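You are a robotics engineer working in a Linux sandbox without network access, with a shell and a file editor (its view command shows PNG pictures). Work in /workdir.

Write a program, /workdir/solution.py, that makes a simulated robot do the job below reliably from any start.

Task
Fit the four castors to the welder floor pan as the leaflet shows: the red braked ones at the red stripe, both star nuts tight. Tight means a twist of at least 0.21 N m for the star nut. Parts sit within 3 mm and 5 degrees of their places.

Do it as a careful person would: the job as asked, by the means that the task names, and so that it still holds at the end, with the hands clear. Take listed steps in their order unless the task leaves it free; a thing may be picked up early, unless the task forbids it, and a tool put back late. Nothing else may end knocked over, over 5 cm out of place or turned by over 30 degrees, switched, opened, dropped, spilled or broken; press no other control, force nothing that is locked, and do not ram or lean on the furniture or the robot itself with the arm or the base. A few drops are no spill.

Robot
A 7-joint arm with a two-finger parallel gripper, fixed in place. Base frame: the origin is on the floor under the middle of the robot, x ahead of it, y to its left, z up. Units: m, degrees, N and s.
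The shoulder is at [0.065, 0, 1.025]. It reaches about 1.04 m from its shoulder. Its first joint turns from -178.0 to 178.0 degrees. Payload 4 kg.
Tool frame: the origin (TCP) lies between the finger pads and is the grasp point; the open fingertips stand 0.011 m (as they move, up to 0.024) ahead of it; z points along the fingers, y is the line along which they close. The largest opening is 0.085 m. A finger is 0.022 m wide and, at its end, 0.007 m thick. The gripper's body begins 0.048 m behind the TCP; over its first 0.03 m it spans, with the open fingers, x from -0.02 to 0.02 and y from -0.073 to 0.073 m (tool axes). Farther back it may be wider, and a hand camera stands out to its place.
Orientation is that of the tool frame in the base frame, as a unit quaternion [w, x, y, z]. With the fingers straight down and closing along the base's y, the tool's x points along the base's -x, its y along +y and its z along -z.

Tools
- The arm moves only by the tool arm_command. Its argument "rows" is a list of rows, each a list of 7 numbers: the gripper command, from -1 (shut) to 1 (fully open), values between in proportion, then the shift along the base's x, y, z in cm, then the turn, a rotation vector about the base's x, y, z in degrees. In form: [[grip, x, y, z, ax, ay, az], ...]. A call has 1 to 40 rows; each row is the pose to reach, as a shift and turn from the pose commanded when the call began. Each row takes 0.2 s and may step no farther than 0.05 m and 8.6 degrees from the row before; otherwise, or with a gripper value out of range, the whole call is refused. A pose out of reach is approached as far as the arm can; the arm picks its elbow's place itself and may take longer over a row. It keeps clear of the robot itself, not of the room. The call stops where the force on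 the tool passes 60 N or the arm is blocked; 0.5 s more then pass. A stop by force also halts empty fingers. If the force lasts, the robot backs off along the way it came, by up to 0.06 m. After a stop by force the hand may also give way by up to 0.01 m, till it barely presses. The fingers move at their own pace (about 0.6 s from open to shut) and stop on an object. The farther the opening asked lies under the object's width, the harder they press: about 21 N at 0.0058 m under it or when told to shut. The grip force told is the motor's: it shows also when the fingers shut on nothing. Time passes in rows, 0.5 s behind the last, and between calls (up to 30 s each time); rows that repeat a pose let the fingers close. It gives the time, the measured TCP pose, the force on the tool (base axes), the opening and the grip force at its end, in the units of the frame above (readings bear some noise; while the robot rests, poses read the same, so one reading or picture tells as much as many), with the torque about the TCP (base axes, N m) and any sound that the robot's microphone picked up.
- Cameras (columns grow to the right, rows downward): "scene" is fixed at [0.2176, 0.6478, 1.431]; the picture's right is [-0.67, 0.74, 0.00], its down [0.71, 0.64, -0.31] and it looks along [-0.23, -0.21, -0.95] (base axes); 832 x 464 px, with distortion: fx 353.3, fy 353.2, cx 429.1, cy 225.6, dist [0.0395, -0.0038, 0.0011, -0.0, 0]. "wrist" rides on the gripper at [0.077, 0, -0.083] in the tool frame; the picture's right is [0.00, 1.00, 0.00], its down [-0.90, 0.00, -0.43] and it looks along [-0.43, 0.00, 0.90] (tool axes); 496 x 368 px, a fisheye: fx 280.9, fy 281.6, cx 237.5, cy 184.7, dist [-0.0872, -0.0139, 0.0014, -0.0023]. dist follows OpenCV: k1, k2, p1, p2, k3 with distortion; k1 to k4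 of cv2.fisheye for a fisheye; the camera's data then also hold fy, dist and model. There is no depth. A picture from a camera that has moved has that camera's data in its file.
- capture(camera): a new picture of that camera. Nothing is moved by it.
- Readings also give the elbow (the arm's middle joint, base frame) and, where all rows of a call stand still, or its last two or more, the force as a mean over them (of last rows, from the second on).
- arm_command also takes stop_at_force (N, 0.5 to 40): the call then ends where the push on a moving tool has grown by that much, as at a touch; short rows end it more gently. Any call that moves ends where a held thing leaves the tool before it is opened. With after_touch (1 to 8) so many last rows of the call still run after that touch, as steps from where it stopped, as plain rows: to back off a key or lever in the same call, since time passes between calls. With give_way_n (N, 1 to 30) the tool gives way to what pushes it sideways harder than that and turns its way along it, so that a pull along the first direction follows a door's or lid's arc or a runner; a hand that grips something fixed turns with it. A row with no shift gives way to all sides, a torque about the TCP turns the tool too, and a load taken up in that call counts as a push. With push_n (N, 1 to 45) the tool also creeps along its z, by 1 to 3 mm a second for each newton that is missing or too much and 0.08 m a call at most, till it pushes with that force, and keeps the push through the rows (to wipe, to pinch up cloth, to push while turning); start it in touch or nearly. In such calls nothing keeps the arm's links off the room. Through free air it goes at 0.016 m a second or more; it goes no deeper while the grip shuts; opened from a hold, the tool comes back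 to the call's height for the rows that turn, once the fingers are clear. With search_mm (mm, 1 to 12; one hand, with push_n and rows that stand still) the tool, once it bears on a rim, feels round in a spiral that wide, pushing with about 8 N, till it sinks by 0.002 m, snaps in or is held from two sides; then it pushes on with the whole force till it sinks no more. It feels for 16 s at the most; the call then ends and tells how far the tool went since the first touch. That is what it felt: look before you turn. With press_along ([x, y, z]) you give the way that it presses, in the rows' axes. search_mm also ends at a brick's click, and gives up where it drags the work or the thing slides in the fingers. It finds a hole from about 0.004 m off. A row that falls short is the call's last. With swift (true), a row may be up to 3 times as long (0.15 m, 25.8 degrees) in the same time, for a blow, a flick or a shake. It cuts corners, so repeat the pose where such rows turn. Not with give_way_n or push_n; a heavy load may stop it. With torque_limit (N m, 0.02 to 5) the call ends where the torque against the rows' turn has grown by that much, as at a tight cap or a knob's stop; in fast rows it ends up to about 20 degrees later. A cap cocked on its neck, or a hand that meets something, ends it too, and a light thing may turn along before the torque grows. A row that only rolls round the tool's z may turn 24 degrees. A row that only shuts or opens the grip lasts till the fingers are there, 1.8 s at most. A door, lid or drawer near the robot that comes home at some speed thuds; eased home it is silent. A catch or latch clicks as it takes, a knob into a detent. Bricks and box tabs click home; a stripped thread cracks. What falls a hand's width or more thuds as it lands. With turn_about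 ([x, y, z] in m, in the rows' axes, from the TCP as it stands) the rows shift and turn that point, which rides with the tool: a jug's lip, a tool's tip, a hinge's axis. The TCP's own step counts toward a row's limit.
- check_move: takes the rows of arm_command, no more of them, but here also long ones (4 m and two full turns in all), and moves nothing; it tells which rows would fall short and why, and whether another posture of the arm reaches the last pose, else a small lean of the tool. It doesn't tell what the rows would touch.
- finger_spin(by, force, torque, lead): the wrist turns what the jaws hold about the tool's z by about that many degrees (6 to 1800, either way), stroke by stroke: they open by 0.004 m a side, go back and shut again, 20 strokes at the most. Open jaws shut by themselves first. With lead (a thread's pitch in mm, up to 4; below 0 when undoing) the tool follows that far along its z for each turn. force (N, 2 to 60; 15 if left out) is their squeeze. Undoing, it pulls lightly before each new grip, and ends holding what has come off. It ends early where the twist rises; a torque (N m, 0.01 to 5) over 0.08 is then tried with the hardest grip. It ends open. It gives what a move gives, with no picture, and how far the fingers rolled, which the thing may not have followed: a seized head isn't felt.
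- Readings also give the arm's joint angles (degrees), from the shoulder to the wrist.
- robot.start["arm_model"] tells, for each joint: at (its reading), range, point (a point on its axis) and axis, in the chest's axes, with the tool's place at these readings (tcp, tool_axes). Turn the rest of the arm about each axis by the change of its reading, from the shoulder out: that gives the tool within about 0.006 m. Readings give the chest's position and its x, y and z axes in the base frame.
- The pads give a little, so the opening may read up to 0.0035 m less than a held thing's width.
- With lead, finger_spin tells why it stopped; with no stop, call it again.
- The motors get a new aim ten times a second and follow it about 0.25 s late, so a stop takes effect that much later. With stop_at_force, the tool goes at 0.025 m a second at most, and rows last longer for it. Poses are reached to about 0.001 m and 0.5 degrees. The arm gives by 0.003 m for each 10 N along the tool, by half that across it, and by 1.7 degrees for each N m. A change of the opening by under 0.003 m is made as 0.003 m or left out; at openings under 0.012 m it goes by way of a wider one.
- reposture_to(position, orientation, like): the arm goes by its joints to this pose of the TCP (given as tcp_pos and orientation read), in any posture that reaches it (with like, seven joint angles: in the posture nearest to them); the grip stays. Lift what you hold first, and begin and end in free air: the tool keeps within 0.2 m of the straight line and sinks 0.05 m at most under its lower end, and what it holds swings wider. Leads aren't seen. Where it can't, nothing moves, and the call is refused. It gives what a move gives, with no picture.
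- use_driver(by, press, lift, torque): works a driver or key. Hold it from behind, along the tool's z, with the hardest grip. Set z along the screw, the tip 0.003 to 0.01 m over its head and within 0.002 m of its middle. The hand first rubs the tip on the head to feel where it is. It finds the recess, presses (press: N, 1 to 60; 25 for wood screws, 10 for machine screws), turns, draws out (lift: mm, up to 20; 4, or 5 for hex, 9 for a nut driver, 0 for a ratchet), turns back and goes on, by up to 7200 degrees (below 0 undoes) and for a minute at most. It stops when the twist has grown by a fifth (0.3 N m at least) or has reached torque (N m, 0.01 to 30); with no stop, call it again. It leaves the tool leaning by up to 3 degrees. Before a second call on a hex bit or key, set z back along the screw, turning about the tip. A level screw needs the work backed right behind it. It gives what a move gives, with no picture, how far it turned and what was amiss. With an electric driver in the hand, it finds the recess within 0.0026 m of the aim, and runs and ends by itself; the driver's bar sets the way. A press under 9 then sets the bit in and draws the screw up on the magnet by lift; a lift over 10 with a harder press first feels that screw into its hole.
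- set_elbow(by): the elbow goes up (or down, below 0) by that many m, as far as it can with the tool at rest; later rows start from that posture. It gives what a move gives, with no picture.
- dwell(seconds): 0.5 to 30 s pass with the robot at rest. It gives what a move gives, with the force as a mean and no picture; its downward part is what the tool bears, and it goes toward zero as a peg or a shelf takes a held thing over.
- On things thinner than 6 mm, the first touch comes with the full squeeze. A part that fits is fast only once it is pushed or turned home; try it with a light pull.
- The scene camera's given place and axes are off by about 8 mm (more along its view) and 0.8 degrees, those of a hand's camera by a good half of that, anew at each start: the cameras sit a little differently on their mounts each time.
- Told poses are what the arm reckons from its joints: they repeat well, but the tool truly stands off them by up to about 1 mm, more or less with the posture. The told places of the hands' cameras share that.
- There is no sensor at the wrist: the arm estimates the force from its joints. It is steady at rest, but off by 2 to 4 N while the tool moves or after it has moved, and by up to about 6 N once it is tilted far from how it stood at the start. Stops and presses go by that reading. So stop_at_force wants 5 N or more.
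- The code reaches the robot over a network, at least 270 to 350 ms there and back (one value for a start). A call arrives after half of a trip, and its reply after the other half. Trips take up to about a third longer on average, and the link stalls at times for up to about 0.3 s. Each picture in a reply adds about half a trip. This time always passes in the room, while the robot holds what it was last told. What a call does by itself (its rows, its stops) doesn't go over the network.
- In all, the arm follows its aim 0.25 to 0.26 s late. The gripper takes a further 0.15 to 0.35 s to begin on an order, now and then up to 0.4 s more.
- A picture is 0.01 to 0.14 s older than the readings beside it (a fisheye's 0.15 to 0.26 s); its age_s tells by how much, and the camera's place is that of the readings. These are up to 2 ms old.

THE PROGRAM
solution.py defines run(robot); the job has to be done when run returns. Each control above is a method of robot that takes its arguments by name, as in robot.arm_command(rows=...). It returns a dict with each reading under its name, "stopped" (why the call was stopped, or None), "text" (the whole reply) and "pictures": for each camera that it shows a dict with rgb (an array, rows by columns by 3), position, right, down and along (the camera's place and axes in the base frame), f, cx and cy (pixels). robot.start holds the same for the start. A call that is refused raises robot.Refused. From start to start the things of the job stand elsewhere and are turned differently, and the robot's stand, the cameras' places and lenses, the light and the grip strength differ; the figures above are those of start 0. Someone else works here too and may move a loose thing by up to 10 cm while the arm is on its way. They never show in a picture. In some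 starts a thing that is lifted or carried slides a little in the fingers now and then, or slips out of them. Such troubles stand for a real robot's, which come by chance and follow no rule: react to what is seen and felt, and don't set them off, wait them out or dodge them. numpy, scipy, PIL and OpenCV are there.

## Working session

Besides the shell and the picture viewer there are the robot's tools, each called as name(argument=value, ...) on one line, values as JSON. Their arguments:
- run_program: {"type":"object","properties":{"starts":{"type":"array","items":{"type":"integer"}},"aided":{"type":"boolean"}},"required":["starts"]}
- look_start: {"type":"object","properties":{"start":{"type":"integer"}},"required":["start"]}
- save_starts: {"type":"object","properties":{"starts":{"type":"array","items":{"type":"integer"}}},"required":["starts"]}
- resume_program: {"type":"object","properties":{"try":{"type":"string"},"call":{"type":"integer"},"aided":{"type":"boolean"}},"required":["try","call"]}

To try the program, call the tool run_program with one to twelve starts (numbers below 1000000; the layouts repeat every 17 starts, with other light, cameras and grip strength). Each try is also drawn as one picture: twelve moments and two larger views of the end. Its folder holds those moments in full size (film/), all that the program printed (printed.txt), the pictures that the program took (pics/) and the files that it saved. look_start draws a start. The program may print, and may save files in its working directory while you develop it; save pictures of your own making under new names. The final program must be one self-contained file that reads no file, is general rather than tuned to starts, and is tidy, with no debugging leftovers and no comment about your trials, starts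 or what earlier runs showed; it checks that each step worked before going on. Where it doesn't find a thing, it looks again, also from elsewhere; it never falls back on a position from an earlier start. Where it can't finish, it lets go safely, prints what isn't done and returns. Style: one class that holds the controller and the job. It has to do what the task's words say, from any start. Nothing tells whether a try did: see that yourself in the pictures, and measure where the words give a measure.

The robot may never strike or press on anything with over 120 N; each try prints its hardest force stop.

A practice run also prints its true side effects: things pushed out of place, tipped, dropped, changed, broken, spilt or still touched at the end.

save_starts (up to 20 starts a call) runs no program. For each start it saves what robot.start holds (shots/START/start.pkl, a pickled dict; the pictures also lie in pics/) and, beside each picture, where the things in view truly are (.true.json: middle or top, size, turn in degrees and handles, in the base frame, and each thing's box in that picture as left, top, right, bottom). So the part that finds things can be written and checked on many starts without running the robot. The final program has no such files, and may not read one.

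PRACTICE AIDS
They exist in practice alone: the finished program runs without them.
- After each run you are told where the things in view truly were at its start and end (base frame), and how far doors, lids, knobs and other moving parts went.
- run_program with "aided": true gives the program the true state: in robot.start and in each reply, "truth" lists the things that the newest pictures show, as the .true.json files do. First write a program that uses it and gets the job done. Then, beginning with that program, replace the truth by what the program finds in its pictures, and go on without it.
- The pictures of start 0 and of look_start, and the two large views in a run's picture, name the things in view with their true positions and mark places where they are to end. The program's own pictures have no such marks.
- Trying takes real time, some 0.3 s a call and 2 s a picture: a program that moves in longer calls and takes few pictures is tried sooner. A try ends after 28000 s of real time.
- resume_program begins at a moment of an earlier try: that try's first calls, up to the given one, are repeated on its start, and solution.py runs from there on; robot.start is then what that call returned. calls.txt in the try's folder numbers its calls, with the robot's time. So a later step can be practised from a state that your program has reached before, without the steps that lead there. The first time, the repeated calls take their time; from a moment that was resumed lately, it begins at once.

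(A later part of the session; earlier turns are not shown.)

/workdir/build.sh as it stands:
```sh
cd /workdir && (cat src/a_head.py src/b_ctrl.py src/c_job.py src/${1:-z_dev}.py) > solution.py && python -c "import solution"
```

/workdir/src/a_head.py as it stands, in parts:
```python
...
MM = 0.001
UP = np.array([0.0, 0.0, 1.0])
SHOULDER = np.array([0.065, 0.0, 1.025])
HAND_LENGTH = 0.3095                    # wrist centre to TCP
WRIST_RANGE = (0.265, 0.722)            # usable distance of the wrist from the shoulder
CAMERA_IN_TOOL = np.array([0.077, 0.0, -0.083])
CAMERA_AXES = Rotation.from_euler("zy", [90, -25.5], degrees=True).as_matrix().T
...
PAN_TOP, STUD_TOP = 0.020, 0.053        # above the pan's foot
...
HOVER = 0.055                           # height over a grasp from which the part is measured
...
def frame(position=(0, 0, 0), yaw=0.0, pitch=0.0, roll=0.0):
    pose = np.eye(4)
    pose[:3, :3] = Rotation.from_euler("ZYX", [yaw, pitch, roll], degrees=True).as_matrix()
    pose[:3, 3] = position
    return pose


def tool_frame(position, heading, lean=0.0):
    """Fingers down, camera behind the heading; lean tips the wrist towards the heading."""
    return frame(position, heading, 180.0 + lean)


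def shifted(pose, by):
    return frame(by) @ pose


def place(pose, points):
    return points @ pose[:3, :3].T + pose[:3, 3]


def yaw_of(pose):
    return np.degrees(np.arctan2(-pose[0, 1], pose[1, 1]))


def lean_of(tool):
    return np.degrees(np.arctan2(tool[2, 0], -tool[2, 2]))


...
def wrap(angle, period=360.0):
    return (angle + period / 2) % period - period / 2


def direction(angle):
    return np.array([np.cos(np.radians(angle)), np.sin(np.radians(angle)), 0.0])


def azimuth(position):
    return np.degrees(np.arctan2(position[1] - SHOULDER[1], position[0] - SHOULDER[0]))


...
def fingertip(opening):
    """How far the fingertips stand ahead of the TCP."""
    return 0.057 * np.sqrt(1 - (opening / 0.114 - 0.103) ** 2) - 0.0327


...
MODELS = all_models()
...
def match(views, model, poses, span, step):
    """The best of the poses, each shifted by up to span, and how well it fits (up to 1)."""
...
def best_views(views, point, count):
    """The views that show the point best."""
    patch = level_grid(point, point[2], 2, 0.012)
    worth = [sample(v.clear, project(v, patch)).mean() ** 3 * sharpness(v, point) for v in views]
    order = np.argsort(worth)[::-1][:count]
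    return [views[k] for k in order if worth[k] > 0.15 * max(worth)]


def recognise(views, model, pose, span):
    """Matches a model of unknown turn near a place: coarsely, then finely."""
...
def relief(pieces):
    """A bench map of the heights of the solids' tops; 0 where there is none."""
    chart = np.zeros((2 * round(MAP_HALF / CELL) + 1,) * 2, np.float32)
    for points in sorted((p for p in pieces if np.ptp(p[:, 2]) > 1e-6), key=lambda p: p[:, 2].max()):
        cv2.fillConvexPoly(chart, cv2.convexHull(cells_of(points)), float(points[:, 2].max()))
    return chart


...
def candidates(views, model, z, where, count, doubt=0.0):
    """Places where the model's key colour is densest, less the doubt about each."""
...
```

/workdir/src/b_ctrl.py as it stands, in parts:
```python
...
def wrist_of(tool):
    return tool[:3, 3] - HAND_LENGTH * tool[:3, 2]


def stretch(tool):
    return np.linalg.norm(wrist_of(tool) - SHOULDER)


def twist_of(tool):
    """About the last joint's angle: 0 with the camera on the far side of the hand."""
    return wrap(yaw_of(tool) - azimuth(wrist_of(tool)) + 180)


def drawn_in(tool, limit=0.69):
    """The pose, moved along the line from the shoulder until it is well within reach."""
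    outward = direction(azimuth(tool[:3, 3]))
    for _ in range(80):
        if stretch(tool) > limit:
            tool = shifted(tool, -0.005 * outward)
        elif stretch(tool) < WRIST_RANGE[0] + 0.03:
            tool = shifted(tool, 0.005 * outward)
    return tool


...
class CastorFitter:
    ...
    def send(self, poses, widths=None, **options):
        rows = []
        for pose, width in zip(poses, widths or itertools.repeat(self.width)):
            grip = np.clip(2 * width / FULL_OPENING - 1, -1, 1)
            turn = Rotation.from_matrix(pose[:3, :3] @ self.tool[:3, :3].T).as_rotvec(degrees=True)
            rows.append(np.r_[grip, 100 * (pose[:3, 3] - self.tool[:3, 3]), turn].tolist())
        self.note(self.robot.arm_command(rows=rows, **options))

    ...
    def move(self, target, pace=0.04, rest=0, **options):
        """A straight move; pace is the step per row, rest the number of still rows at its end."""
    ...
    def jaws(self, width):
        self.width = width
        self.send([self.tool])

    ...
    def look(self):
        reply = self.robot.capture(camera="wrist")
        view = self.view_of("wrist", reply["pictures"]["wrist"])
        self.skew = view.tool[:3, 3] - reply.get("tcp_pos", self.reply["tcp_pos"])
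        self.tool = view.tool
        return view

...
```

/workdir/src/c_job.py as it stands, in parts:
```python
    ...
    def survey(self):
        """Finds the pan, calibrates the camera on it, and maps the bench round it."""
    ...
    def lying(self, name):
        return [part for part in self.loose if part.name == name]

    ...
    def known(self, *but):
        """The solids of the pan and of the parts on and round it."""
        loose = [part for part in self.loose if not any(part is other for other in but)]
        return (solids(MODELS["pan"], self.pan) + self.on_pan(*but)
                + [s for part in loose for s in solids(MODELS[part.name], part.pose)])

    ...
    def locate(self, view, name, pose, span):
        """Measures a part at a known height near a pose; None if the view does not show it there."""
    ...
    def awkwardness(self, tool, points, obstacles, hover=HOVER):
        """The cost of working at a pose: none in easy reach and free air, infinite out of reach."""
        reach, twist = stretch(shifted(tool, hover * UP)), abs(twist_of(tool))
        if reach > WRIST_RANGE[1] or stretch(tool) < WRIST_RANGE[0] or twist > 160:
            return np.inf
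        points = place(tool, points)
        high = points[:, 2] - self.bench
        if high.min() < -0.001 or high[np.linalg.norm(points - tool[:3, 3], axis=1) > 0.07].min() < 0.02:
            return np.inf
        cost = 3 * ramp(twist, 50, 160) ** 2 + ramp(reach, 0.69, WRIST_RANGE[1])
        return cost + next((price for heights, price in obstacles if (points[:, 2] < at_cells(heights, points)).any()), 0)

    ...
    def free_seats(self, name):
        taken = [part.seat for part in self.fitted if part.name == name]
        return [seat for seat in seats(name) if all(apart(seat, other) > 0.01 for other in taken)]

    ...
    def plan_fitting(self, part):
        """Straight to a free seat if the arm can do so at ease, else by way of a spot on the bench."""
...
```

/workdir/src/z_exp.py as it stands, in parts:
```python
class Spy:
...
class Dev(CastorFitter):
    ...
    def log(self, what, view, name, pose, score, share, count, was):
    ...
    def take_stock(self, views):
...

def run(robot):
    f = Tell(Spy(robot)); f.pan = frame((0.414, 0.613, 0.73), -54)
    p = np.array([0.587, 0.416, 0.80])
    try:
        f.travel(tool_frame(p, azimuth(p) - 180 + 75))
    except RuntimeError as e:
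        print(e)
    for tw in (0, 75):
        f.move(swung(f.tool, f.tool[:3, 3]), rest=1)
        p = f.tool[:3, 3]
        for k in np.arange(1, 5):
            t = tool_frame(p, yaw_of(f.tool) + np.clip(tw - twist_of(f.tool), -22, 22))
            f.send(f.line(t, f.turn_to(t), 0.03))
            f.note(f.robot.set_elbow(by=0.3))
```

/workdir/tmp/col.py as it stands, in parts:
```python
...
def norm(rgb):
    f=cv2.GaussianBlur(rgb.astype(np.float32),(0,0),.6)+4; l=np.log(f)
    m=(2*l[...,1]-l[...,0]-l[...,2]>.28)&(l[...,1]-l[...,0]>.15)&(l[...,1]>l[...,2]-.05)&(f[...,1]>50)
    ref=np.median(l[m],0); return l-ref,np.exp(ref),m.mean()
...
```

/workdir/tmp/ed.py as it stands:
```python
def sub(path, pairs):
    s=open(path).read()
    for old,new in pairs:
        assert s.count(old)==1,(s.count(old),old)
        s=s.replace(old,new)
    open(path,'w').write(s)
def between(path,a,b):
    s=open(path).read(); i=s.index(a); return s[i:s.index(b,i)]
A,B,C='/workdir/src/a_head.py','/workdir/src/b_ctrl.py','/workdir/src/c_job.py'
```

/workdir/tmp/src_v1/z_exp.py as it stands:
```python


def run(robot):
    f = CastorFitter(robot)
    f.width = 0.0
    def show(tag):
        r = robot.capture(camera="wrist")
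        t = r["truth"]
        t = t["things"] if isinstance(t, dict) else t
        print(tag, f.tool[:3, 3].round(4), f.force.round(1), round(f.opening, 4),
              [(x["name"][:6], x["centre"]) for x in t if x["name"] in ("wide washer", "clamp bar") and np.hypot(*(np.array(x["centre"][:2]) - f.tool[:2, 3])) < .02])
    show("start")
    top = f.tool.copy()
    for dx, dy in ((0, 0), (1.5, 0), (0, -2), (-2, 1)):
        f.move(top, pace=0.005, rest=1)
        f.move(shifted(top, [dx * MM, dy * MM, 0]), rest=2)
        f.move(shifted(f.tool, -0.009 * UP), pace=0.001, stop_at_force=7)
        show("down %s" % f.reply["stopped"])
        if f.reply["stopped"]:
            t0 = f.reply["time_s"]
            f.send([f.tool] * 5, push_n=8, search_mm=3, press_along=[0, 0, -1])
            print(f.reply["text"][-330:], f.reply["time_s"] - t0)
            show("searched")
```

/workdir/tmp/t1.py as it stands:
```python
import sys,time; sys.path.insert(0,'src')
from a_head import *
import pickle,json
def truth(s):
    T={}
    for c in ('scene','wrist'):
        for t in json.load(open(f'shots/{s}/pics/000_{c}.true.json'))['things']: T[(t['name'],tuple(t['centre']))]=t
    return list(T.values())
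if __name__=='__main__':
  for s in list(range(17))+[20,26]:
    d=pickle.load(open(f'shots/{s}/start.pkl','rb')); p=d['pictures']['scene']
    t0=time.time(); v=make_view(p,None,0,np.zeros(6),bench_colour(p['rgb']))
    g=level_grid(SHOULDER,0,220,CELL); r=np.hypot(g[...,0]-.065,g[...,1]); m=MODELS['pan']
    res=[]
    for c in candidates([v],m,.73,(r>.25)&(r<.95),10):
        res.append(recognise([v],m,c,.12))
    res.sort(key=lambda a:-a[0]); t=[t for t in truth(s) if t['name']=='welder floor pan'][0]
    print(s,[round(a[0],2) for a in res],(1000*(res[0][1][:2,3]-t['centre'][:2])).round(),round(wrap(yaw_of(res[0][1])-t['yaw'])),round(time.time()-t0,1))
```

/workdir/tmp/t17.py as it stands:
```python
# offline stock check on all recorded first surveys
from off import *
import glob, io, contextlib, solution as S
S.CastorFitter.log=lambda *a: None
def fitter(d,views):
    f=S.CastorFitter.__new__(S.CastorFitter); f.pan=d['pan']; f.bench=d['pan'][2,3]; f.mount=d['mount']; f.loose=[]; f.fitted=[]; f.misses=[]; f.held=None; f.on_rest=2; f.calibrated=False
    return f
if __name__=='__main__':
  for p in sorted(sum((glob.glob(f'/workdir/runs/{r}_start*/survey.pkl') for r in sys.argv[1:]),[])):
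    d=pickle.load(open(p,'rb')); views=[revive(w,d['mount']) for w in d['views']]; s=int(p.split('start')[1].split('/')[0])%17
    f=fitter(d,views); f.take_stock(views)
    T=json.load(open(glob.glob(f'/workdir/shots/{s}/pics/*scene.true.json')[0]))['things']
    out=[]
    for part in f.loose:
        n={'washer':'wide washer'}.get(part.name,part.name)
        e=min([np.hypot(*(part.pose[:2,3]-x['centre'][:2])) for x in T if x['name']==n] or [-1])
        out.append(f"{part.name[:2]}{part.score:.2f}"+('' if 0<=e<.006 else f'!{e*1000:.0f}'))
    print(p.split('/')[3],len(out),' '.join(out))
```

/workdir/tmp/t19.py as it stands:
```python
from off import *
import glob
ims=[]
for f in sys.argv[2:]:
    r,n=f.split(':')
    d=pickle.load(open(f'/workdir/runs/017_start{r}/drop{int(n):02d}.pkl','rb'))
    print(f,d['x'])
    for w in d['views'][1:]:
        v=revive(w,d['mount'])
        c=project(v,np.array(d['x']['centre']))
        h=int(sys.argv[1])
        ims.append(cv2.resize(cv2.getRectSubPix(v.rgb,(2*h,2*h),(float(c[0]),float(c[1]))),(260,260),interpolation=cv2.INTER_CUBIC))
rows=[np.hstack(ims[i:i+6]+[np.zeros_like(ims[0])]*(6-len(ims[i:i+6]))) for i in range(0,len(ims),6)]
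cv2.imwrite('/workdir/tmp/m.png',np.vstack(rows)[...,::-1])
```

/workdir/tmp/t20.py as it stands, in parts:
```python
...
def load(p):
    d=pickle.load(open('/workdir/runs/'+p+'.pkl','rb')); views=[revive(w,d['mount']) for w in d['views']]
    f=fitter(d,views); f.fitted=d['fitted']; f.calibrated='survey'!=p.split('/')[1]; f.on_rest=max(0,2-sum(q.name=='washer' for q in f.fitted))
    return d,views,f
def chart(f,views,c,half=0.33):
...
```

```bash
cd /workdir/tmp && cat > t22.py <<'E'
from off import *
import glob,re
TN={'washer':'wide washer'}; DZ={'washer':.001,'clamp bar':.0085,'star nut':.0065}
for r in sys.argv[1:]:
  for run in sorted(glob.glob(f'/workdir/runs/{r}_start*')):
    L=open(run+'/log.txt').read().split('\n'); g=None
    for l in L:
        m=re.match(r'  (\d+) t\d+ (grasp|hold) ',l)
        if not m: continue
        d=pickle.load(open(f'{run}/v{int(m[1]):03d}.pkl','rb')); n=d['name']
        x=min((x for x in d['truth'] if x['name']==TN.get(n,n)),key=lambda x:np.linalg.norm(x['centre']-d['pose'][:3,3]),default=None)
        if x is None: continue
        w=d['view']; tool=frame(w['told_position']); tool[:3,:3]=w['told_axes'].T@CAMERA_AXES; tool=tool@frame(-CAMERA_IN_TOOL)
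        loc=place(np.linalg.inv(tool),np.array(x['centre']))/MM; yaw=wrap(x['yaw']-yaw_of(tool)); est=place(np.linalg.inv(tool),d['pose'][:3,3])/MM
        if m[2]=='grasp': g=(loc,yaw,est,x['tilt']); continue
        if g and (np.abs(loc-g[0]).max()>1.9 or abs(wrap(yaw-g[1]))>2.5 or x['tilt']>2):
            print(run[-2:],m[1],n[:6],'lean %.0f'%lean_of(tool),'true',(loc-g[0]).round(1),'yaw %.0f'%wrap(yaw-g[1]),'tilt',x['tilt'],'est',(est-g[2]).round(1), l.split(' sc ')[1][:20])
E
python t22.py 018 014
```

```text
34 11 braked lean 6 true [ -1.2 -11.    5.7] yaw 1 tilt 16 est [-0.1  0.  -0. ] 0.083 sh 0.08 n 8 d 
34 41 clamp  lean -0 true [0.5 0.3 0.5] yaw 5 tilt 0 est [0.4 0.  0. ] 0.428 sh 0.43 n 62 d
34 43 clamp  lean 0 true [ 0.7 -0.1  0.6] yaw 6 tilt 0 est [0.5 0.  0. ] 0.445 sh 0.45 n 65 d
35 11 braked lean 0 true [ 0.2 -2.4  1. ] yaw 0 tilt 0 est [ 0.1  0.1 -0. ] 0.670 sh 0.67 n 73 d
35 13 braked lean 0 true [ 0.2 -2.7  0.7] yaw 0 tilt 0 est [0.4 0.1 0. ] 0.734 sh 0.73 n 80 d
35 56 clamp  lean 25 true [1.9 0.1 0.8] yaw 0 tilt 1 est [ 0.1 -0.   0.1] 0.447 sh 0.45 n 55 d
36 11 braked lean 0 true [ 2.8 -0.3  1.1] yaw -1 tilt 0 est [ 0.1  0.2 -0. ] 0.731 sh 0.73 n 79 d
36 13 braked lean 0 true [ 2.  -0.5  1. ] yaw 0 tilt 0 est [0.3 0.2 0. ] 0.685 sh 0.69 n 74 d
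36 27 plain  lean 15 true [ 0.7 -1.1  3.6] yaw 1 tilt 0 est [-1.8 -0.1  6.9] 0.516 sh 0.97 n 36 d
36 29 plain  lean 15 true [ 0.7 -1.2  3.3] yaw 0 tilt 0 est [-1.9 -0.1  6.9] 0.892 sh 0.89 n 33 d
36 35 clamp  lean -0 true [2.1 0.9 0.3] yaw -1 tilt 1 est [-0.3 -0.   0. ] 0.727 sh 0.73 n 109 
36 51 washer lean 0 true [-0.7  0.6  1.1] yaw -0 tilt 3 est [-0.  0. -0.] 0.803 sh 0.80 n 49 d
36 53 washer lean 0 true [-0.3  1.   0.9] yaw 0 tilt 3 est [ 0.1 -0.2  0. ] 0.705 sh 0.70 n 43 d
37 11 braked lean -0 true [-0.6  1.9  0.5] yaw -0 tilt 0 est [-0.5 -0.1  0. ] 0.646 sh 0.65 n 42 d
37 22 plain  lean 5 true [-2.4  0.4 -0.3] yaw -0 tilt 0 est [-0.3 -0.4  2.2] 0.565 sh 0.79 n 88 d
37 24 plain  lean 5 true [-2.1  0.1 -0.5] yaw -0 tilt 0 est [-0.6 -0.4  2.2] 0.918 sh 0.92 n 101 
37 30 plain  lean 26 true [ -0.4 -14.7   2.2] yaw -1 tilt 22 est [ 0.6 -0.1  0.3] 0.286 sh 0.29 n 24 d
37 33 plain  lean 11 true [-0.1  2.1  1.8] yaw 1 tilt 0 est [0.2 0.3 0. ] 0.661 sh 0.66 n 37 d
37 35 plain  lean 11 true [0.2 1.5 2.1] yaw 1 tilt 0 est [0.4 0.3 0.1] 0.564 sh 0.56 n 31 d
37 41 clamp  lean 1 true [-2.1 -0.5  0.4] yaw -0 tilt 0 est [ 0.1 -0.1  0. ] 0.600 sh 0.60 n 90 d
37 43 clamp  lean 1 true [-2.1 -0.2  0.1] yaw 0 tilt 0 est [ 0.1 -0.1  0. ] 0.567 sh 0.57 n 85 d
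38 6 braked lean 0 true [1.5 0.4 3.5] yaw 0 tilt 0 est [ 0.2 -0.1  2.7] 0.518 sh 0.75 n 85 d
38 8 braked lean 0 true [1.3 0.5 3.6] yaw 0 tilt 1 est [ 0.5 -0.1  2.7] 0.858 sh 0.86 n 97 d
39 29 plain  lean 15 true [-1.4  1.   2.3] yaw -0 tilt 0 est [-1.6  0.4  5.5] 0.878 sh 0.88 n 36 d
39 51 washer lean -0 true [-1.3  1.2  0.5] yaw -1 tilt 3 est [-0.5  0.2  0. ] 0.689 sh 0.69 n 42 d
39 53 washer lean -0 true [-0.6  1.3 -0. ] yaw -1 tilt 3 est [-0.5  0.3  0. ] 0.656 sh 0.66 n 40 d
40 11 braked lean -0 true [0.5 2.5 1.3] yaw 0 tilt 0 est [0.3 0.2 0. ] 0.600 sh 0.60 n 39 d
40 13 braked lean -0 true [0.5 2.3 1.5] yaw 0 tilt 0 est [0.5 0.2 0. ] 0.612 sh 0.61 n 41 d
40 21 plain  lean 0 true [-0.7  0.3  2.5] yaw -0 tilt 0 est [-1.   0.1  4. ] 0.836 sh 0.84 n 92 d
41 21 plain  lean 5 true [ 0.  -0.1  1.2] yaw 0 tilt 4 est [ 0.1 -0.5  0. ] 0.517 sh 0.52 n 30 d
41 35 clamp  lean 0 true [ 0.6  0.6 -3.2] yaw -8 tilt 0 est [-0.1 -0.2 -0. ] 0.135 sh 0.14 n 20 d
41 37 clamp  lean 1 true [ 0.8  0.4 -2.8] yaw -7 tilt 1 est [-0.4 -0.4 -0. ] 0.162 sh 0.16 n 24 d
42 11 braked lean 5 true [ 0.4 -0.2  8.6] yaw -0 tilt 1 est [-0.9 -0.   9.9] 0.267 sh 0.76 n 52 d
42 13 braked lean 6 true [-0.1 -0.4  9.3] yaw 0 tilt 2 est [-0.7 -0.3  9.9] 0.779 sh 0.78 n 53 d
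42 21 plain  lean 0 true [ 2.   0.4 -0. ] yaw 0 tilt 0 est [-0.3 -0.  -0. ] 0.768 sh 0.77 n 63 d
42 35 clamp  lean 1 true [-0.  -0.4  1.6] yaw 4 tilt 1 est [0.4 0.  0. ] 0.463 sh 0.46 n 69 d
42 37 clamp  lean 0 true [-0.5 -0.4  0.7] yaw 4 tilt 0 est [0.8 0.2 0. ] 0.626 sh 0.63 n 87 d
42 43 clamp  lean -0 true [ 0.7 -1.5  2.3] yaw -3 tilt 0 est [-0.1 -0.1  0. ] 0.289 sh 0.29 n 41 d
42 45 clamp  lean -0 true [ 0.7 -1.2  2.6] yaw -4 tilt 0 est [ 0.1 -0.   1.8] 0.492 sh 0.74 n 102 
43 11 braked lean 25 true [-0.4  2.4  1.7] yaw -0 tilt 1 est [0. 0. 0.] 0.571 sh 0.57 n 12 d
43 13 braked lean 25 true [-0.2  2.6  1.4] yaw 0 tilt 0 est [ 0.1 -0.   0. ] 0.667 sh 0.67 n 12 d
44 5 braked lean -0 true [-0.5  2.   0.5] yaw -1 tilt 0 est [0.1 0.  0. ] 0.892 sh 0.89 n 99 d
44 19 plain  lean 1 true [-0.5 -0.8  6.6] yaw 0 tilt 3 est [-1.  -0.1  7.7] 0.369 sh 0.72 n 84 d
44 21 plain  lean 1 true [-1.4  0.1  6.9] yaw 0 tilt 3 est [-1.6 -0.2  7.7] 0.930 sh 0.93 n 107 
44 27 plain  lean 30 true [0.1 1.9 0.2] yaw -0 tilt 0 est [ 0.2 -0.   0.1] 0.708 sh 0.71 n 17 d
45 3 braked lean -0 true [ 2.1 -0.3  5.1] yaw 0 tilt 0 est [ 0.2 -0.   5.3] 0.318 sh 0.72 n 82 d
45 5 braked lean 0 true [ 2.1 -0.2  5.4] yaw -0 tilt 0 est [ 0.7 -0.2  5.3] 0.825 sh 0.82 n 94 d
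45 13 braked lean 10 true [1.4 0.3 2. ] yaw 0 tilt 0 est [0.7 0.1 0.1] 0.680 sh 0.68 n 34 d
45 22 plain  lean 10 true [ 0.7 -0.1  3.2] yaw -0 tilt 0 est [-1. -0.  5.] 0.569 sh 0.81 n 44 d
45 24 plain  lean 10 true [1.3 0.4 3.1] yaw -0 tilt 1 est [-1.1 -0.1  5. ] 0.868 sh 0.87 n 46 d
45 30 plain  lean 15 true [  0.3 -15.1   2.2] yaw 1 tilt 22 est [ 0.2 -0.   0.1] 0.187 sh 0.19 n 17 d
45 59 washer lean -0 true [-0.3 -0.4  0.3] yaw 0 tilt 3 est [-0.2 -0.  -0. ] 0.900 sh 0.90 n 54 d
45 61 washer lean 0 true [-0.3 -0.6  0.4] yaw 0 tilt 3 est [-0.3 -0.  -0. ] 0.917 sh 0.92 n 55 d
13 20 plain  lean 20 true [ 0.2 -2.   1.1] yaw -0 tilt 0 est [-0.3  0.1  0.8] 0.865 sh 0.87 n 77 d
13 22 plain  lean 20 true [ 0.1 -2.4  0.5] yaw 0 tilt 0 est [-0.5 -0.   1. ] 0.888 sh 0.89 n 79 d
13 28 plain  lean 25 true [-0.7 14.7  1.1] yaw -0 tilt 22 est [-4.3 -0.   9.6] 0.207 sh 0.31 n 26 d
13 31 plain  lean 5 true [2.6 0.  0.7] yaw -1 tilt 1 est [-0.3  0.   0.4] 0.742 sh 0.74 n 49 d
13 33 plain  lean 5 true [2.2 0.5 0.9] yaw -0 tilt 1 est [-0.3  0.   0.8] 0.836 sh 0.84 n 56 d
13 39 clamp  lean -0 true [ 0.  -2.1  0.1] yaw -0 tilt 0 est [-0.5  0.1  0.6] 0.645 sh 0.64 n 98 d
13 41 clamp  lean -0 true [ 0.  -1.9  0.6] yaw 0 tilt 0 est [-0.5  0.1  0.7] 0.632 sh 0.63 n 96 d
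14 11 braked lean 0 true [ 0.8 -2.  -0.7] yaw -1 tilt 0 est [ 0.1  0.3 -0.1] 0.631 sh 0.63 n 41 d
14 13 braked lean 0 true [ 0.5 -1.9 -0.2] yaw -1 tilt 0 est [0.2 0.4 0. ] 0.723 sh 0.72 n 47 d
14 19 plain  lean 0 true [ 2.2 -1.6 -1.2] yaw 0 tilt 0 est [-0.2 -0.1  0.1] 0.695 sh 0.70 n 57 d
14 27 plain  lean -0 true [1.4 2.  1.5] yaw 1 tilt 0 est [-0.7  0.3  4. ] 0.613 sh 0.78 n 64 d
15 11 braked lean 20 true [ -1.  -10.8   2.3] yaw 0 tilt 15 est [ 0.6 -0.1  0.5] 0.341 sh 0.34 n 29 d
15 14 braked lean 5 true [-2.2 -0.5 -0. ] yaw -0 tilt 0 est [-0.   0.   0.1] 0.903 sh 0.90 n 93 d
15 16 braked lean 5 true [-2.1 -0.6 -0.8] yaw -0 tilt 0 est [-0.1 -0.1  0.5] 0.922 sh 0.92 n 95 d
15 30 plain  lean 30 true [  0.  -15.3   4.4] yaw 1 tilt 22 est [0.9 0.  0.3] 0.400 sh 0.40 n 30 d
15 33 plain  lean -0 true [ 0.5  2.1 -0.9] yaw -0 tilt 0 est [-0.2  0.   0.5] 0.914 sh 0.91 n 74 d
15 41 clamp  lean 0 true [-1.3 -1.8 -0.3] yaw -3 tilt 0 est [-0.  -0.1 -0.2] 0.576 sh 0.58 n 87 d
15 43 clamp  lean 1 true [-1.6 -0.4  0.6] yaw -3 tilt 0 est [ 0.2 -0.2 -0.2] 0.725 sh 0.72 n 108 
15 49 clamp  lean 0 true [-2.3 -0.7  0. ] yaw -0 tilt 0 est [-0.2 -0.1  0.2] 0.660 sh 0.66 n 97 d
15 51 clamp  lean 0 true [-2.9 -0.6  0.5] yaw -0 tilt 0 est [-0.3 -0.1  0.3] 0.653 sh 0.65 n 96 d
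15 65 washer lean -0 true [-0.3  0.6 -0.7] yaw -1 tilt 5 est [ 0.  -0.1 -0.6] 0.806 sh 0.81 n 50 d
15 67 washer lean 0 true [-0.2  0.4 -0.5] yaw -0 tilt 5 est [ 0.1 -0.1 -0.8] 0.774 sh 0.77 n 48 d
16 19 plain  lean 0 true [ 1.3 -2.  -0.7] yaw 0 tilt 0 est [-0.3  0.2  2.1] 0.655 sh 0.88 n 98 d
16 21 plain  lean 0 true [ 0.7 -2.8 -0.9] yaw -0 tilt 0 est [-0.7  0.3  2.2] 0.827 sh 0.83 n 91 d
17 7 braked lean 10 true [-0.4 -1.3  2.7] yaw -0 tilt 0 est [-0.1  0.3  2.8] 0.333 sh 0.67 n 33 d
17 9 braked lean 10 true [-0.6 -0.8  2.3] yaw -0 tilt 0 est [0.  0.2 2.8] 0.688 sh 0.69 n 33 d
17 15 braked lean 5 true [ 1.3 -7.2  2.3] yaw 0 tilt 15 est [-0.4  0.1  4.4] 0.247 sh 0.36 n 34 d
19 13 braked lean -0 true [-0.5 -2.1 -0.1] yaw -1 tilt 0 est [-0.2 -0.  -0.8] 0.844 sh 0.84 n 92 d
20 11 braked lean 30 true [-2.9 -1.4  1.4] yaw -0 tilt 1 est [-3.8 -0.   6.7] 0.100 sh 0.48 n 10 d
20 13 braked lean 30 true [-2.9 -1.9  1.7] yaw -0 tilt 1 est [-9.1 -0.1 16. ] 0.353 sh 0.41 n 14 d
21 21 plain  lean 0 true [ 2.  -0.8  0.9] yaw -0 tilt 0 est [-0.4  0.3  1.7] 0.927 sh 0.93 n 101 
```

```bash
cd /workdir/tmp && cat > t23.py <<'E'
from t20 import *
ims=[]
for p in ('018_start38/survey3','018_start38/survey12','018_start41/survey41'):
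    d,views,f=load(p); f.take_stock(views); ims.append(chart(f,views,f.pan[:3,3],0.25))
    print([(q.name[:6],round(q.score,2),q.pose[:2,3].round(3).tolist()) for q in f.loose if 'ash' in q.name])
    if '38' in p:
        for pose in (frame((0.371,0.416,f.bench+PAN_TOP),-92),):
            print('true', S.recognise(S.best_views(views,pose[:3,3]+.035*UP,3),S.MODELS['braked castor'],pose,0.03)[0])
        h=S.relief(f.known()); print([g[:2,3].round(3) for g in S.candidates(views,S.MODELS['braked castor'],f.bench+PAN_TOP,np.abs(h-f.bench-PAN_TOP)<.001,6)])
for w in f.lying('washer'):
    print(f.plan_fitting(w).cost)
cv2.imwrite('m.png',np.hstack(ims)[...,::-1])
E
python t23.py; grep "^stock" ../runs/018_start41/log.txt | sed 's/np.float64//g' | cut -c1-200 | head -3
```

```text
[('washer', np.float64(0.78), [0.373, 0.272]), ('washer', 0.55, [0.393, 0.249]), ('washer', 0.54, [0.356, 0.293])]
true 0.4001043862176085
[array([0.37 , 0.405]), array([0.41, 0.51]), array([0.345, 0.45 ])]
[('washer', np.float64(0.7), [0.373, 0.27]), ('washer', 0.48, [0.356, 0.293]), ('washer', 0.36, [0.393, 0.25])]
true 0.42054571620627984
[array([0.37 , 0.395]), array([0.325, 0.455]), array([0.4  , 0.525])]
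[('washer', np.float64(0.64), [0.262, 0.395]), ('washer', 0.24, [0.244, 0.42]), ('washer', 0.16, [0.274, 0.378])]
4.2
30.0
stock 0 [('braked', (0.75)), ('braked', (0.73)), ('plain ', (0.66)), ('plain ', (0.62)), ('clamp ', (0.64)), ('clamp ', (0.62)), ('washer', (0.7)), ('star n', (0.72)), ('star n', (0.53)), ('washer', 0
stock 41 [('clamp ', (0.66)), ('clamp ', (0.58)), ('washer', (0.64)), ('star n', (0.7)), ('star n', (0.61)), ('washer', 0.24), ('washer', 0.16)]
stock 66 [('washer', (0.78)), ('star n', (0.69)), ('star n', (0.48)), ('washer', 0.16)]
```

View /workdir/tmp/m.png

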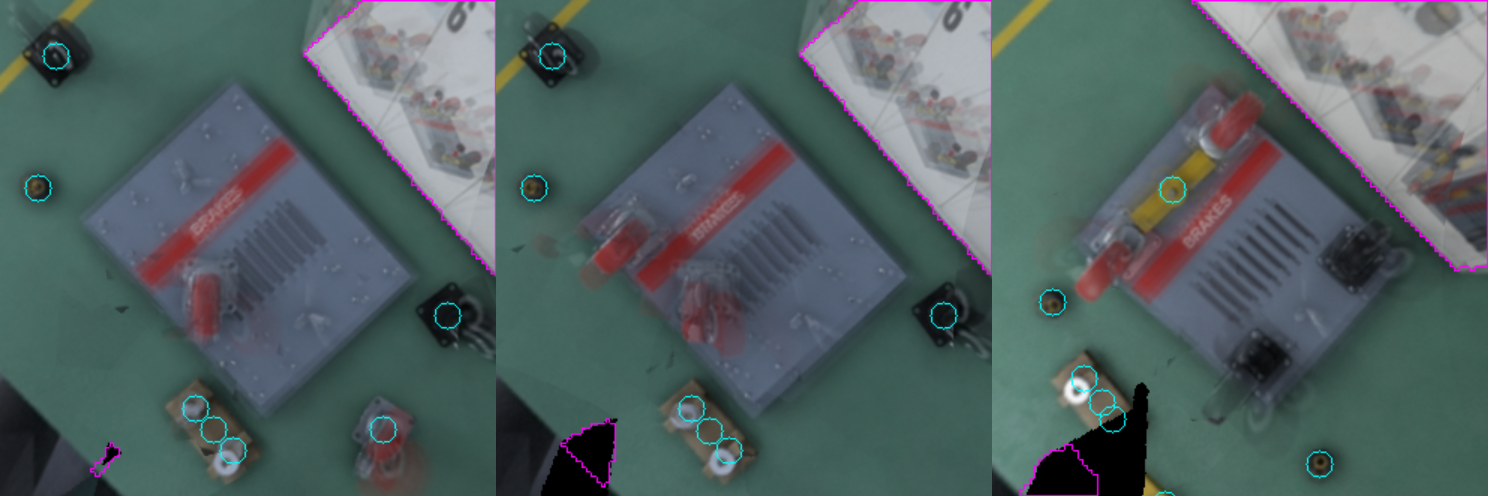

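```bash
cd /workdir/tmp && python - <<'E'
from off import *
for r in (30,32):
  for n in range(1,5):
    d=pickle.load(open(f'/workdir/runs/017_start{r}/drop{n:02d}.pkl','rb')); c=np.array(d['x']['centre'])
    print(r,n,d['x']['tilt'],[(x['name'][-5:],{k:v for k,v in x.items() if k in('turned','at','angle','value','moved')} or list(x)) for x in sorted((x for x in d['truth'] if x['name'].endswith('fork')),key=lambda x:np.linalg.norm(x['centre']-c))[:1]], [x for x in d['truth'] if x['name'].endswith('fork')][:1] if (r,n)==(30,1) else '')
E
python t19.py 50 31:2 31:3 31:4 31:8 33:3 33:4 33:7 33:2 | cut -c1-150
```

```text
30 1 0 [(' fork', ['name', 'centre', 'moves', 'axis', 'pivot', 'now', 'shut_open'])] [{'name': 'braked castor fork', 'centre': [0.423, 0.528, 0.772], 'moves': 'turns', 'axis': [0.0, 0.0, 1.0], 'pivot': [0.419, 0.526, 0.758], 'now': 2.3, 'shut_open': [0.0, 360.0]}]
30 2 3 [(' fork', ['name', 'centre', 'moves', 'axis', 'pivot', 'now', 'shut_open'])] 
30 3 12 [(' fork', ['name', 'centre', 'moves', 'axis', 'pivot', 'now', 'shut_open'])] 
30 4 69 [(' fork', ['name', 'centre', 'moves', 'axis', 'pivot', 'now', 'shut_open'])] 
32 1 108 [(' fork', ['name', 'centre', 'moves', 'axis', 'pivot', 'now', 'shut_open'])] 
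32 2 69 [(' fork', ['name', 'centre', 'moves', 'axis', 'pivot', 'now', 'shut_open'])] 
32 3 7 [(' fork', ['name', 'centre', 'moves', 'axis', 'pivot', 'now', 'shut_open'])] 
32 4 98 [(' fork', ['name', 'centre', 'moves', 'axis', 'pivot', 'now', 'shut_open'])] 
31:2 {'name': 'wide washer', 'centre': [0.366, 0.508, 0.751], 'size': [0.024, 0.023, 0.002], 'yaw': 3.0, 'tilt': 0, 'foot_top_z': [0.75, 0.752]}
31:3 {'name': 'star nut', 'centre': [0.274, 0.327, 0.757], 'size': [0.028, 0.028, 0.013], 'yaw': 84.0, 'tilt': 8, 'foot_top_z': [0.748, 0.766]}
31:4 {'name': 'clamp bar', 'centre': [0.275, 0.406, 0.762], 'size': [0.026, 0.091, 0.017], 'yaw': -140.0, 'tilt': 4, 'foot_top_z': [0.75, 0.773]}
31:8 {'name': 'star nut', 'centre': [0.222, 0.391, 0.756], 'size': [0.028, 0.028, 0.013], 'yaw': 49.0, 'tilt': 180, 'foot_top_z': [0.75, 0.763]}
33:3 {'name': 'star nut', 'centre': [0.314, 0.393, 0.759], 'size': [0.028, 0.028, 0.013], 'yaw': -2.0, 'tilt': 0, 'foot_top_z': [0.752, 0.765]}
33:4 {'name': 'clamp bar', 'centre': [0.469, 0.476, 0.762], 'size': [0.026, 0.091, 0.017], 'yaw': -148.0, 'tilt': 18, 'foot_top_z': [0.749, 0.775]}
33:7 {'name': 'star nut', 'centre': [0.306, 0.34, 0.744], 'size': [0.028, 0.028, 0.013], 'yaw': 133.0, 'tilt': 90, 'foot_top_z': [0.726, 0.762]}
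33:2 {'name': 'wide washer', 'centre': [0.31, 0.385, 0.751], 'size': [0.024, 0.023, 0.002], 'yaw': 22.0, 'tilt': 0, 'foot_top_z': [0.75, 0.752]}
```

View /workdir/tmp/m.png

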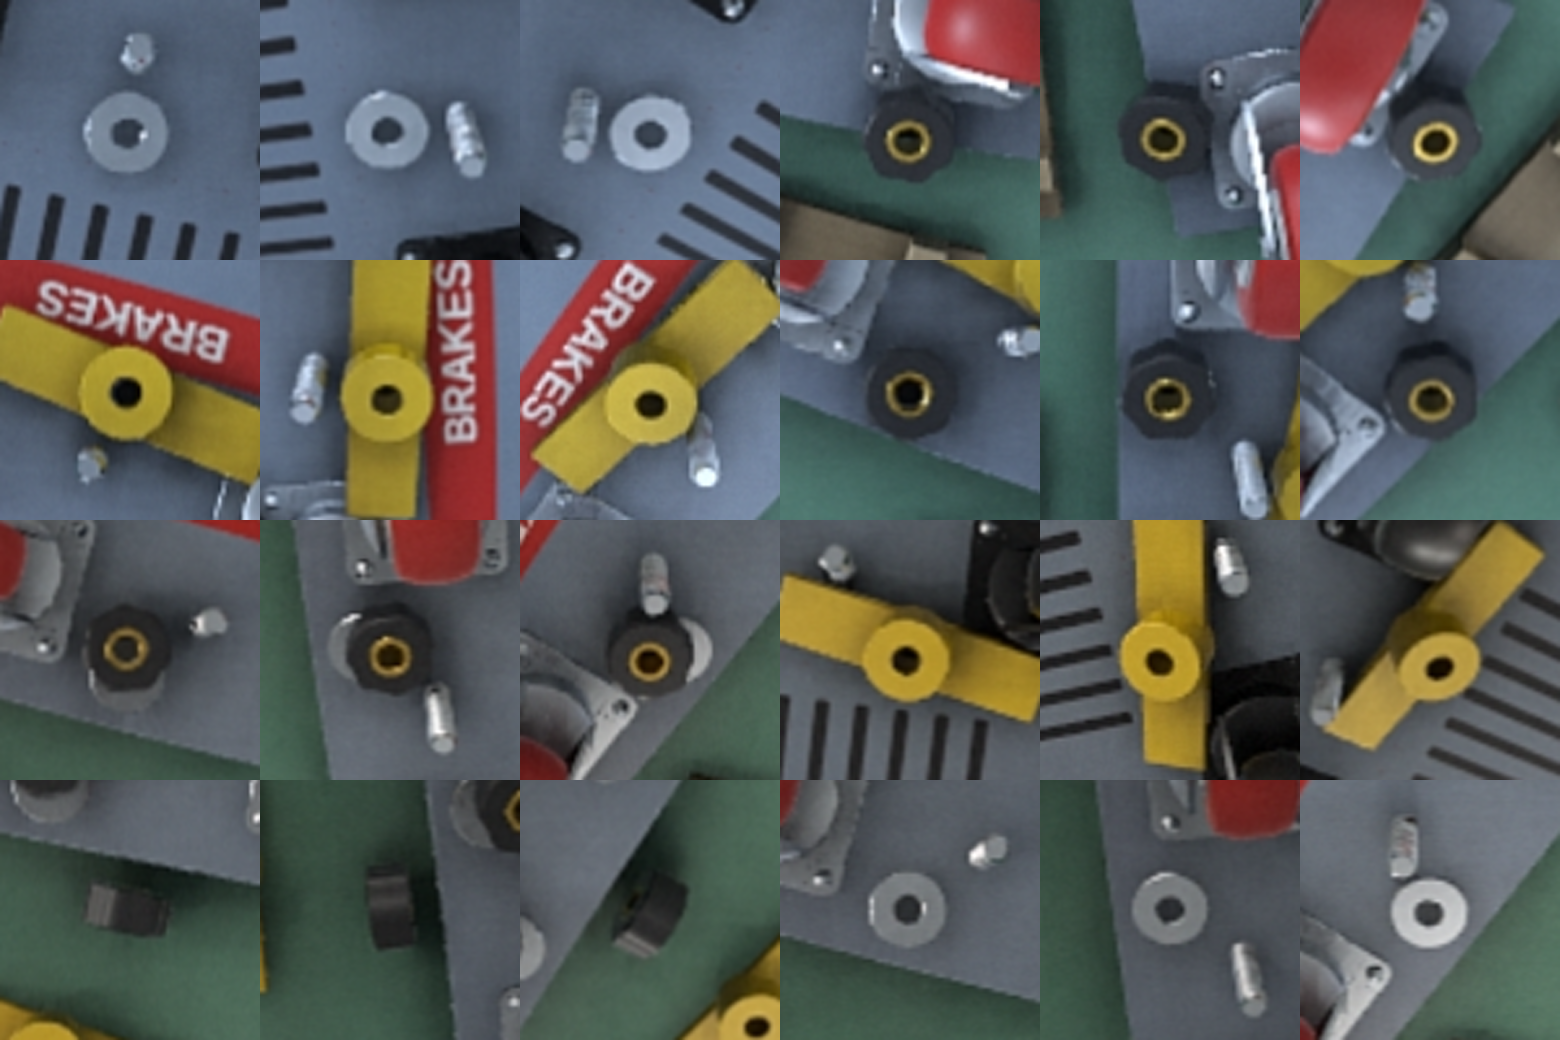

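```bash
cd /workdir/tmp && python - <<'E'
from off import *
for r in (30,32):
  for n in range(1,5):
    d=pickle.load(open(f'/workdir/runs/017_start{r}/drop{n:02d}.pkl','rb')); c=np.array(d['x']['centre'])
    print(d['x']['tilt'],[x['now'] for x in sorted((x for x in d['truth'] if x['name'].endswith('fork')),key=lambda x:np.linalg.norm(x['centre']-c))[:1]],end='; ')
d=pickle.load(open('/workdir/runs/018_start41/v072.pkl','rb')); print(); print(repr(d['mount'].round(6)), d['pose'][:3,3], d['pan'][2,3])
E
cd ..; awk '$2>748 && $2<753' runs/018_start41/calls.txt
python - <<'E'
import pickle
d=pickle.load(open('/workdir/runs/018_start41/v072.pkl','rb'))
s=open('/workdir/src/z_dev.py').read()
s=s[:s.index('def run(robot)')]+'''
def run(robot):
    f = Dev(Spy(robot)); f.log = lambda *a: None; f.mount = np.array(%s); f.bench = %f
    pose = frame(%s)
    def truth():
        f.look(); t = f.robot.truth; t = t["things"] if isinstance(t, dict) else t
        n = min((x for x in t if x["name"] == "wide washer"), key=lambda x: np.linalg.norm(x["centre"] - pose[:3, 3]))
        return n["centre"], n["tilt"]
    yaw = yaw_of(f.tool); f.look()
    for mode, back, play in (("touch", 0.0, 0.005), ("touch", 0.001, 0.005), ("touch", 0.002, 0.005), ("touch", 0.0027, 0.005), ("push", 4, 0.005), ("touch", 0.002, 0.008)):
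        f.width = 0.024 + 0.016
        grasp = lambda p: tool_frame(p[:3, 3] - fingertip(0.024) * -UP, yaw)
        f.move(shifted(grasp(pose), HOVER * UP), rest=2)
        pose = f.locate(f.look(), "washer", pose, 0.012)
        if pose is None: print("lost"); break
        f.jaws(0.024 + play)
        f.move(shifted(grasp(pose), 0.006 * UP), pace=0.01, rest=1)
        f.move(shifted(grasp(pose), -0.006 * UP), pace=0.001, stop_at_force=5)
        z0, f0 = (f.tool[2, 3] - grasp(pose)[2, 3]) / MM, f.reply["ft_force"][2]
        if mode == "touch":
            f.move(shifted(f.tool, back * UP), rest=1); f1 = f.reply["ft_force"][2]
            f.jaws(0.0); f.send([f.tool] * 2)
        else:
            f.send([f.tool] * 3, push_n=back); f1 = f.reply["ft_force"][2]
            f.width = 0.0; f.send([f.tool] * 5, push_n=back)
        z1, f2, op = (f.tool[2, 3] - grasp(pose)[2, 3]) / MM, f.reply["ft_force"][2], f.opening / MM
        f.move(shifted(f.tool, 0.03 * UP), pace=0.005)
        f.move(shifted(f.tool, np.array([0.04, 0, 0.03]))); f.move(shifted(f.tool, np.array([-0.04, 0, -0.03])))
        c, tilt = truth()
        print(mode, back, play, "touch z %%.1f f %%.1f backed f %%.1f shut z %%.1f f %%.1f open %%.1f -> %%.1f washer z %%.3f under tcp %%.1f tilt %%d" %% (z0, f0, f1, z1, f2, op, f.opening / MM, c[2], (f.tool[2, 3] - c[2]) / MM, tilt))
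        f.move(shifted(grasp(pose), 0.001 * UP), pace=0.005); f.jaws(0.04)
''' % (d['mount'].tolist(), d['pan'][2,3], d['pose'][:3,3].tolist())
open('/workdir/src/z_exp.py','w').write(s)
E
sh build.sh z_exp
```

```text
0 [2.3]; 3 [0.3]; 12 [3.5]; 69 [0.0]; 108 [-1.5]; 69 [0.1]; 7 [6.5]; 98 [-13.5]; 
array([ 0.004333,  0.005233,  0.004807,  0.004789, -0.002114,  0.002736]) [0.10933953 0.48995629 0.73012259] 0.7302703788389813
373 749.3 s arm_command
374 751.0 s arm_command
375 751.3 s capture
376 752.7 s arm_command
```

resume_program(try="018_start41", call=375, aided=true)

```text
start 41: the program ran to its end; ended at 883 s after 84 calls; force stops 0; side effects: none; picture: runs/022_start41/film.png
truly, at the start (base frame, m): welder floor pan middle [0.402, 0.552, 0.756], turned -41.0 degrees; braked castor middle [0.433, 0.284, 0.732], turned 28.0 degrees; braked castor middle [0.16, 0.558, 0.732], turned -87.0 degrees; clamp bar middle [0.117, 0.665, 0.739], turned 97.0 degrees; wide washer middle [0.243, 0.421, 0.746], turned -50.0 degrees; plain castor middle [0.238, 0.725, 0.732], turned -79.0 degrees; plain castor middle [0.542, 0.379, 0.732], turned -16.0 degrees; clamp bar middle [0.328, 0.291, 0.739], turned -133.0 degrees; wide washer middle [0.281, 0.377, 0.746], turned -50.0 degrees; star nut middle [0.213, 0.498, 0.736], turned 6.0 degrees; star nut middle [0.482, 0.335, 0.736], turned 160.0 degrees; braked castor wheel middle [0.446, 0.291, 0.771], turned to -0.0 degrees (shut 0.0, open 360.0); braked castor fork middle [0.438, 0.287, 0.752], turned to 0.0 degrees (shut 0.0, open 360.0); braked castor pedal middle [0.464, 0.3, 0.742], turned to -0.0 degrees (shut 0.0, open 24.0)
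truly, at the end (base frame, m): welder floor pan middle [0.402, 0.552, 0.756], turned -42.0 degrees; braked castor middle [0.378, 0.66, 0.752], turned 48.0 degrees; braked castor middle [0.291, 0.562, 0.752], turned -132.0 degrees; clamp bar middle [0.335, 0.612, 0.761], turned 140.0 degrees; wide washer middle [0.469, 0.492, 0.77], turned -36.0 degrees; plain castor middle [0.425, 0.443, 0.752], turned -132.0 degrees; plain castor middle [0.513, 0.54, 0.752], turned 48.0 degrees; clamp bar middle [0.468, 0.491, 0.761], turned -40.0 degrees; wide washer middle [0.114, 0.502, 0.731], turned -63.0 degrees; star nut middle [0.213, 0.498, 0.736], turned 6.0 degrees; star nut middle [0.482, 0.335, 0.736], turned 160.0 degrees; braked castor pedal middle [0.269, 0.536, 0.762], turned to -0.0 degrees (shut 0.0, open 24.0); braked castor wheel middle [0.282, 0.552, 0.791], turned to -0.3 degrees (shut 0.0, open 360.0); braked castor fork middle [0.288, 0.559, 0.772], turned to 1.2 degrees (shut 0.0, open 360.0); washer rest middle [0.262, 0.399, 0.737], turned -50.0 degrees; brass outlet guide middle [-0.019, 0.7, 0.746], turned 45.0 degrees
truly, parts that move: braked castor wheel turns from 0 (shut) to 360 (open) degrees: -0 at the start, -0.3 to 1 on the way, -0.3 at the end; braked castor fork turns from 0 (shut) to 360 (open) degrees: 0 at the start, -0.4 to 1.2 on the way, 1.2 at the end; braked castor pedal turns from 0 (shut) to 24 (open) degrees: -0 at the start, -0 to -0 on the way, -0 at the end; plain castor wheel turns from 0 (shut) to 360 (open) degrees: -0 at the start, -0.3 to 0.5 on the way, -0.3 at the end; plain castor fork turns from 0 (shut) to 360 (open) degrees: 0 at the start, -0.4 to 0.4 on the way, 0.2 at the end; plain castor wheel turns from 0 (shut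) to 360 (open) degrees: -0 at the start, -0 to -0 on the way, -0 at the end; plain castor wheel turns from 0 (shut) to 360 (open) degrees: -0 at the start, -0 to -0 on the way, -0 at the end; braked castor wheel turns from 0 (shut) to 360 (open) degrees: 0 at the start, 0 to 0 on the way, 0 at the end
  stop: 767 stopped in row 7: the held thing left the tool; the commanded pose is now the measured one
touch 0.0 0.005 touch z -0.5 f 2.9 backed f 1.7 shut z 0.6 f 4.2 open 22.9 -> 0.0 washer z 0.731 under tcp 52.3 tilt 0
  stop: 789 stopped in row 3: the held thing left the tool; the commanded pose is now the measured one
touch 0.001 0.005 touch z -0.6 f 1.3 backed f 0.0 shut z 2.2 f 2.4 open 0.0 -> 0.0 washer z 0.731 under tcp 33.8 tilt 0
  stop: 810 stopped in row 3: the held thing left the tool; the commanded pose is now the measured one
touch 0.002 0.005 touch z -0.8 f -0.4 backed f -0.9 shut z 1.9 f 2.9 open 0.0 -> 0.0 washer z 0.731 under tcp 33.3 tilt 0
touch 0.0027 0.005 touch z -0.4 f 2.0 backed f 0.3 shut z 2.3 f -0.4 open 0.0 -> 0.0 washer z 0.731 under tcp 54.9 tilt 0
push 4 0.005 touch z -0.5 f 1.4 backed f 5.1 shut z 0.0 f 5.1 open 22.9 -> 22.9 washer z 0.760 under tcp 22.6 tilt 0
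  stop: 876 stopped in row 3: the held thing left the tool; the commanded pose is now the measured one
touch 0.002 0.008 touch z -1.2 f 0.5 backed f 0.6 shut z 2.0 f 2.7 open 0.0 -> 0.0 washer z 0.731 under tcp 33.9 tilt 0
```

```bash
cd /workdir/tmp && cp -r ../src src_v2 && python - <<'E'
from ed import *
sub(A,[('''WRIST_RANGE = (0.265, 0.722)            # usable distance of the wrist from the shoulder
''','''UPPER_ARM, FOREARM = 0.421, 0.314
WRIST_RANGE = (0.265, 0.722)            # usable distance of the wrist from the shoulder
LEAST_BEND = 10                         # of the wrist, which may flip over when it is straight
'''),
('''def twist_of(tool):''','''def bend_of(tool):
    """How far the hand is bent down from the line of the forearm, with the elbow up."""
    reach = stretch(tool)
    droop = np.arccos(np.clip((reach ** 2 + FOREARM ** 2 - UPPER_ARM ** 2) / (2 * reach * FOREARM), -1, 1))
    slope = np.arcsin((wrist_of(tool) - SHOULDER)[2] / reach) - droop
    return np.degrees(np.arcsin(tool[:3, 2] @ (np.sin(slope) * direction(azimuth(wrist_of(tool))) - np.cos(slope) * UP)))


def twist_of(tool):'''),
('''        elif stretch(tool) < WRIST_RANGE[0] + 0.03:''','''        elif stretch(tool) < WRIST_RANGE[0] + 0.03 or bend_of(tool) < LEAST_BEND:'''),
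])
sub(C,[('''        if reach > WRIST_RANGE[1] or stretch(tool) < WRIST_RANGE[0] or twist > 160:''','''        if reach > WRIST_RANGE[1] or stretch(tool) < WRIST_RANGE[0] or twist > 160 or bend_of(tool) < LEAST_BEND:''')])
E
cat > t24.py <<'E'
# planner over recorded first surveys
from t20 import *
import glob
def sim(f):
    out=[]
    for name in S.ORDER:
        while f.free_seats(name):
            if not f.lying(name): out.append('NONE'); break
            way=min(map(f.plan_fitting,f.lying(name)),key=lambda w:w.cost)
            if way.grip is None: out.append(name[:2]+'XXX'); break
            out.append(f"{name[0]}{way.cost:.0f}"+(f"L{abs(S.lean_of(way.grip.tool)):.0f}" if abs(S.lean_of(way.grip.tool))>16 else '')+'s'*(way.seat is None))
            if way.seat is None: way.part.pose=way.goal
            else:
                f.loose=[p for p in f.loose if p is not way.part]; way.part.seat=way.seat; f.fitted.append(way.part)
            if len(out)>20: return 'LOOP '+' '.join(out)
    return ' '.join(out)
if __name__=='__main__':
  seen=set()
  for p in sorted(glob.glob('/workdir/runs/018_start*/survey.pkl'))+sorted(glob.glob('/workdir/runs/014_start*/survey.pkl'))+sorted(glob.glob('/workdir/runs/017_start*/survey.pkl')):
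    s=int(p.split('start')[1].split('/')[0])%17
    if s in seen: continue
    seen.add(s)
    d,views,f=load(p[14:-4]); f.take_stock(views); print(s,sim(f),flush=True)
E
cd .. && sh build.sh && cd tmp && time python t24.py
```

```text
0 b1 b5s b0 p0 p1 c1 c1 w4 w4 s1 s1
1 b0 b3 p0 p1 c2 c2 w4 w4 s1 s1
2 b0 b0 p0 p1 c2 c6 w2 w3 s1 s1
3 b1 b6s b3L30 p2 p7L25s p1 c2 c7L20s c3L20 w3 w5 s1 s2
4 b0 b2 p0 p0 c1 c2 w4 w4 s1 s1
5 b0 b1 p0 p1 c2 c4L20 w4 w5 s1 s1
6 b0 b1 p0 p2L25 c1 c2 w3 w4 s1 stXXX
7 b0 b1 p0 p1 c1 c2 w4 w4 s1 s1
8 b0 b0 p0 p1 c1 c1 w4 w5 s1 s2
9 b1 b3L25 p1 p4L35 c1 c3 w4 w5 s1 s2L20
10 b0 b0 p0 p3L30 c1 c1 w4 w4 s1 s1
11 b0 b1 p1 p5s p0 c1 c1 w2 w3 s1 s1
13 b1 b1 p4L30 p7L30 c1 c3 w4 w4 s1 s1
14 b0 b0 p0 p1 c1 c2 w4 w4 s1 s1
15 b1 b6L20s b1 p0 p8L30s p0 c1 c1 w4 w4 s1 s1
Still running in the background as job /tmp/bash_jobs.1000/fb6ead638c75 (pid 4991).Traceback (most recent call last):
  File "<stdin>", line 2, in <module>
  File "/workdir/tmp/ed.py", line 4, in sub
    assert s.count(old)==1,(s.count(old),old)
           ^^^^^^^^^^^^^^^
AssertionError: (0, 'def twist_of(tool):')
```

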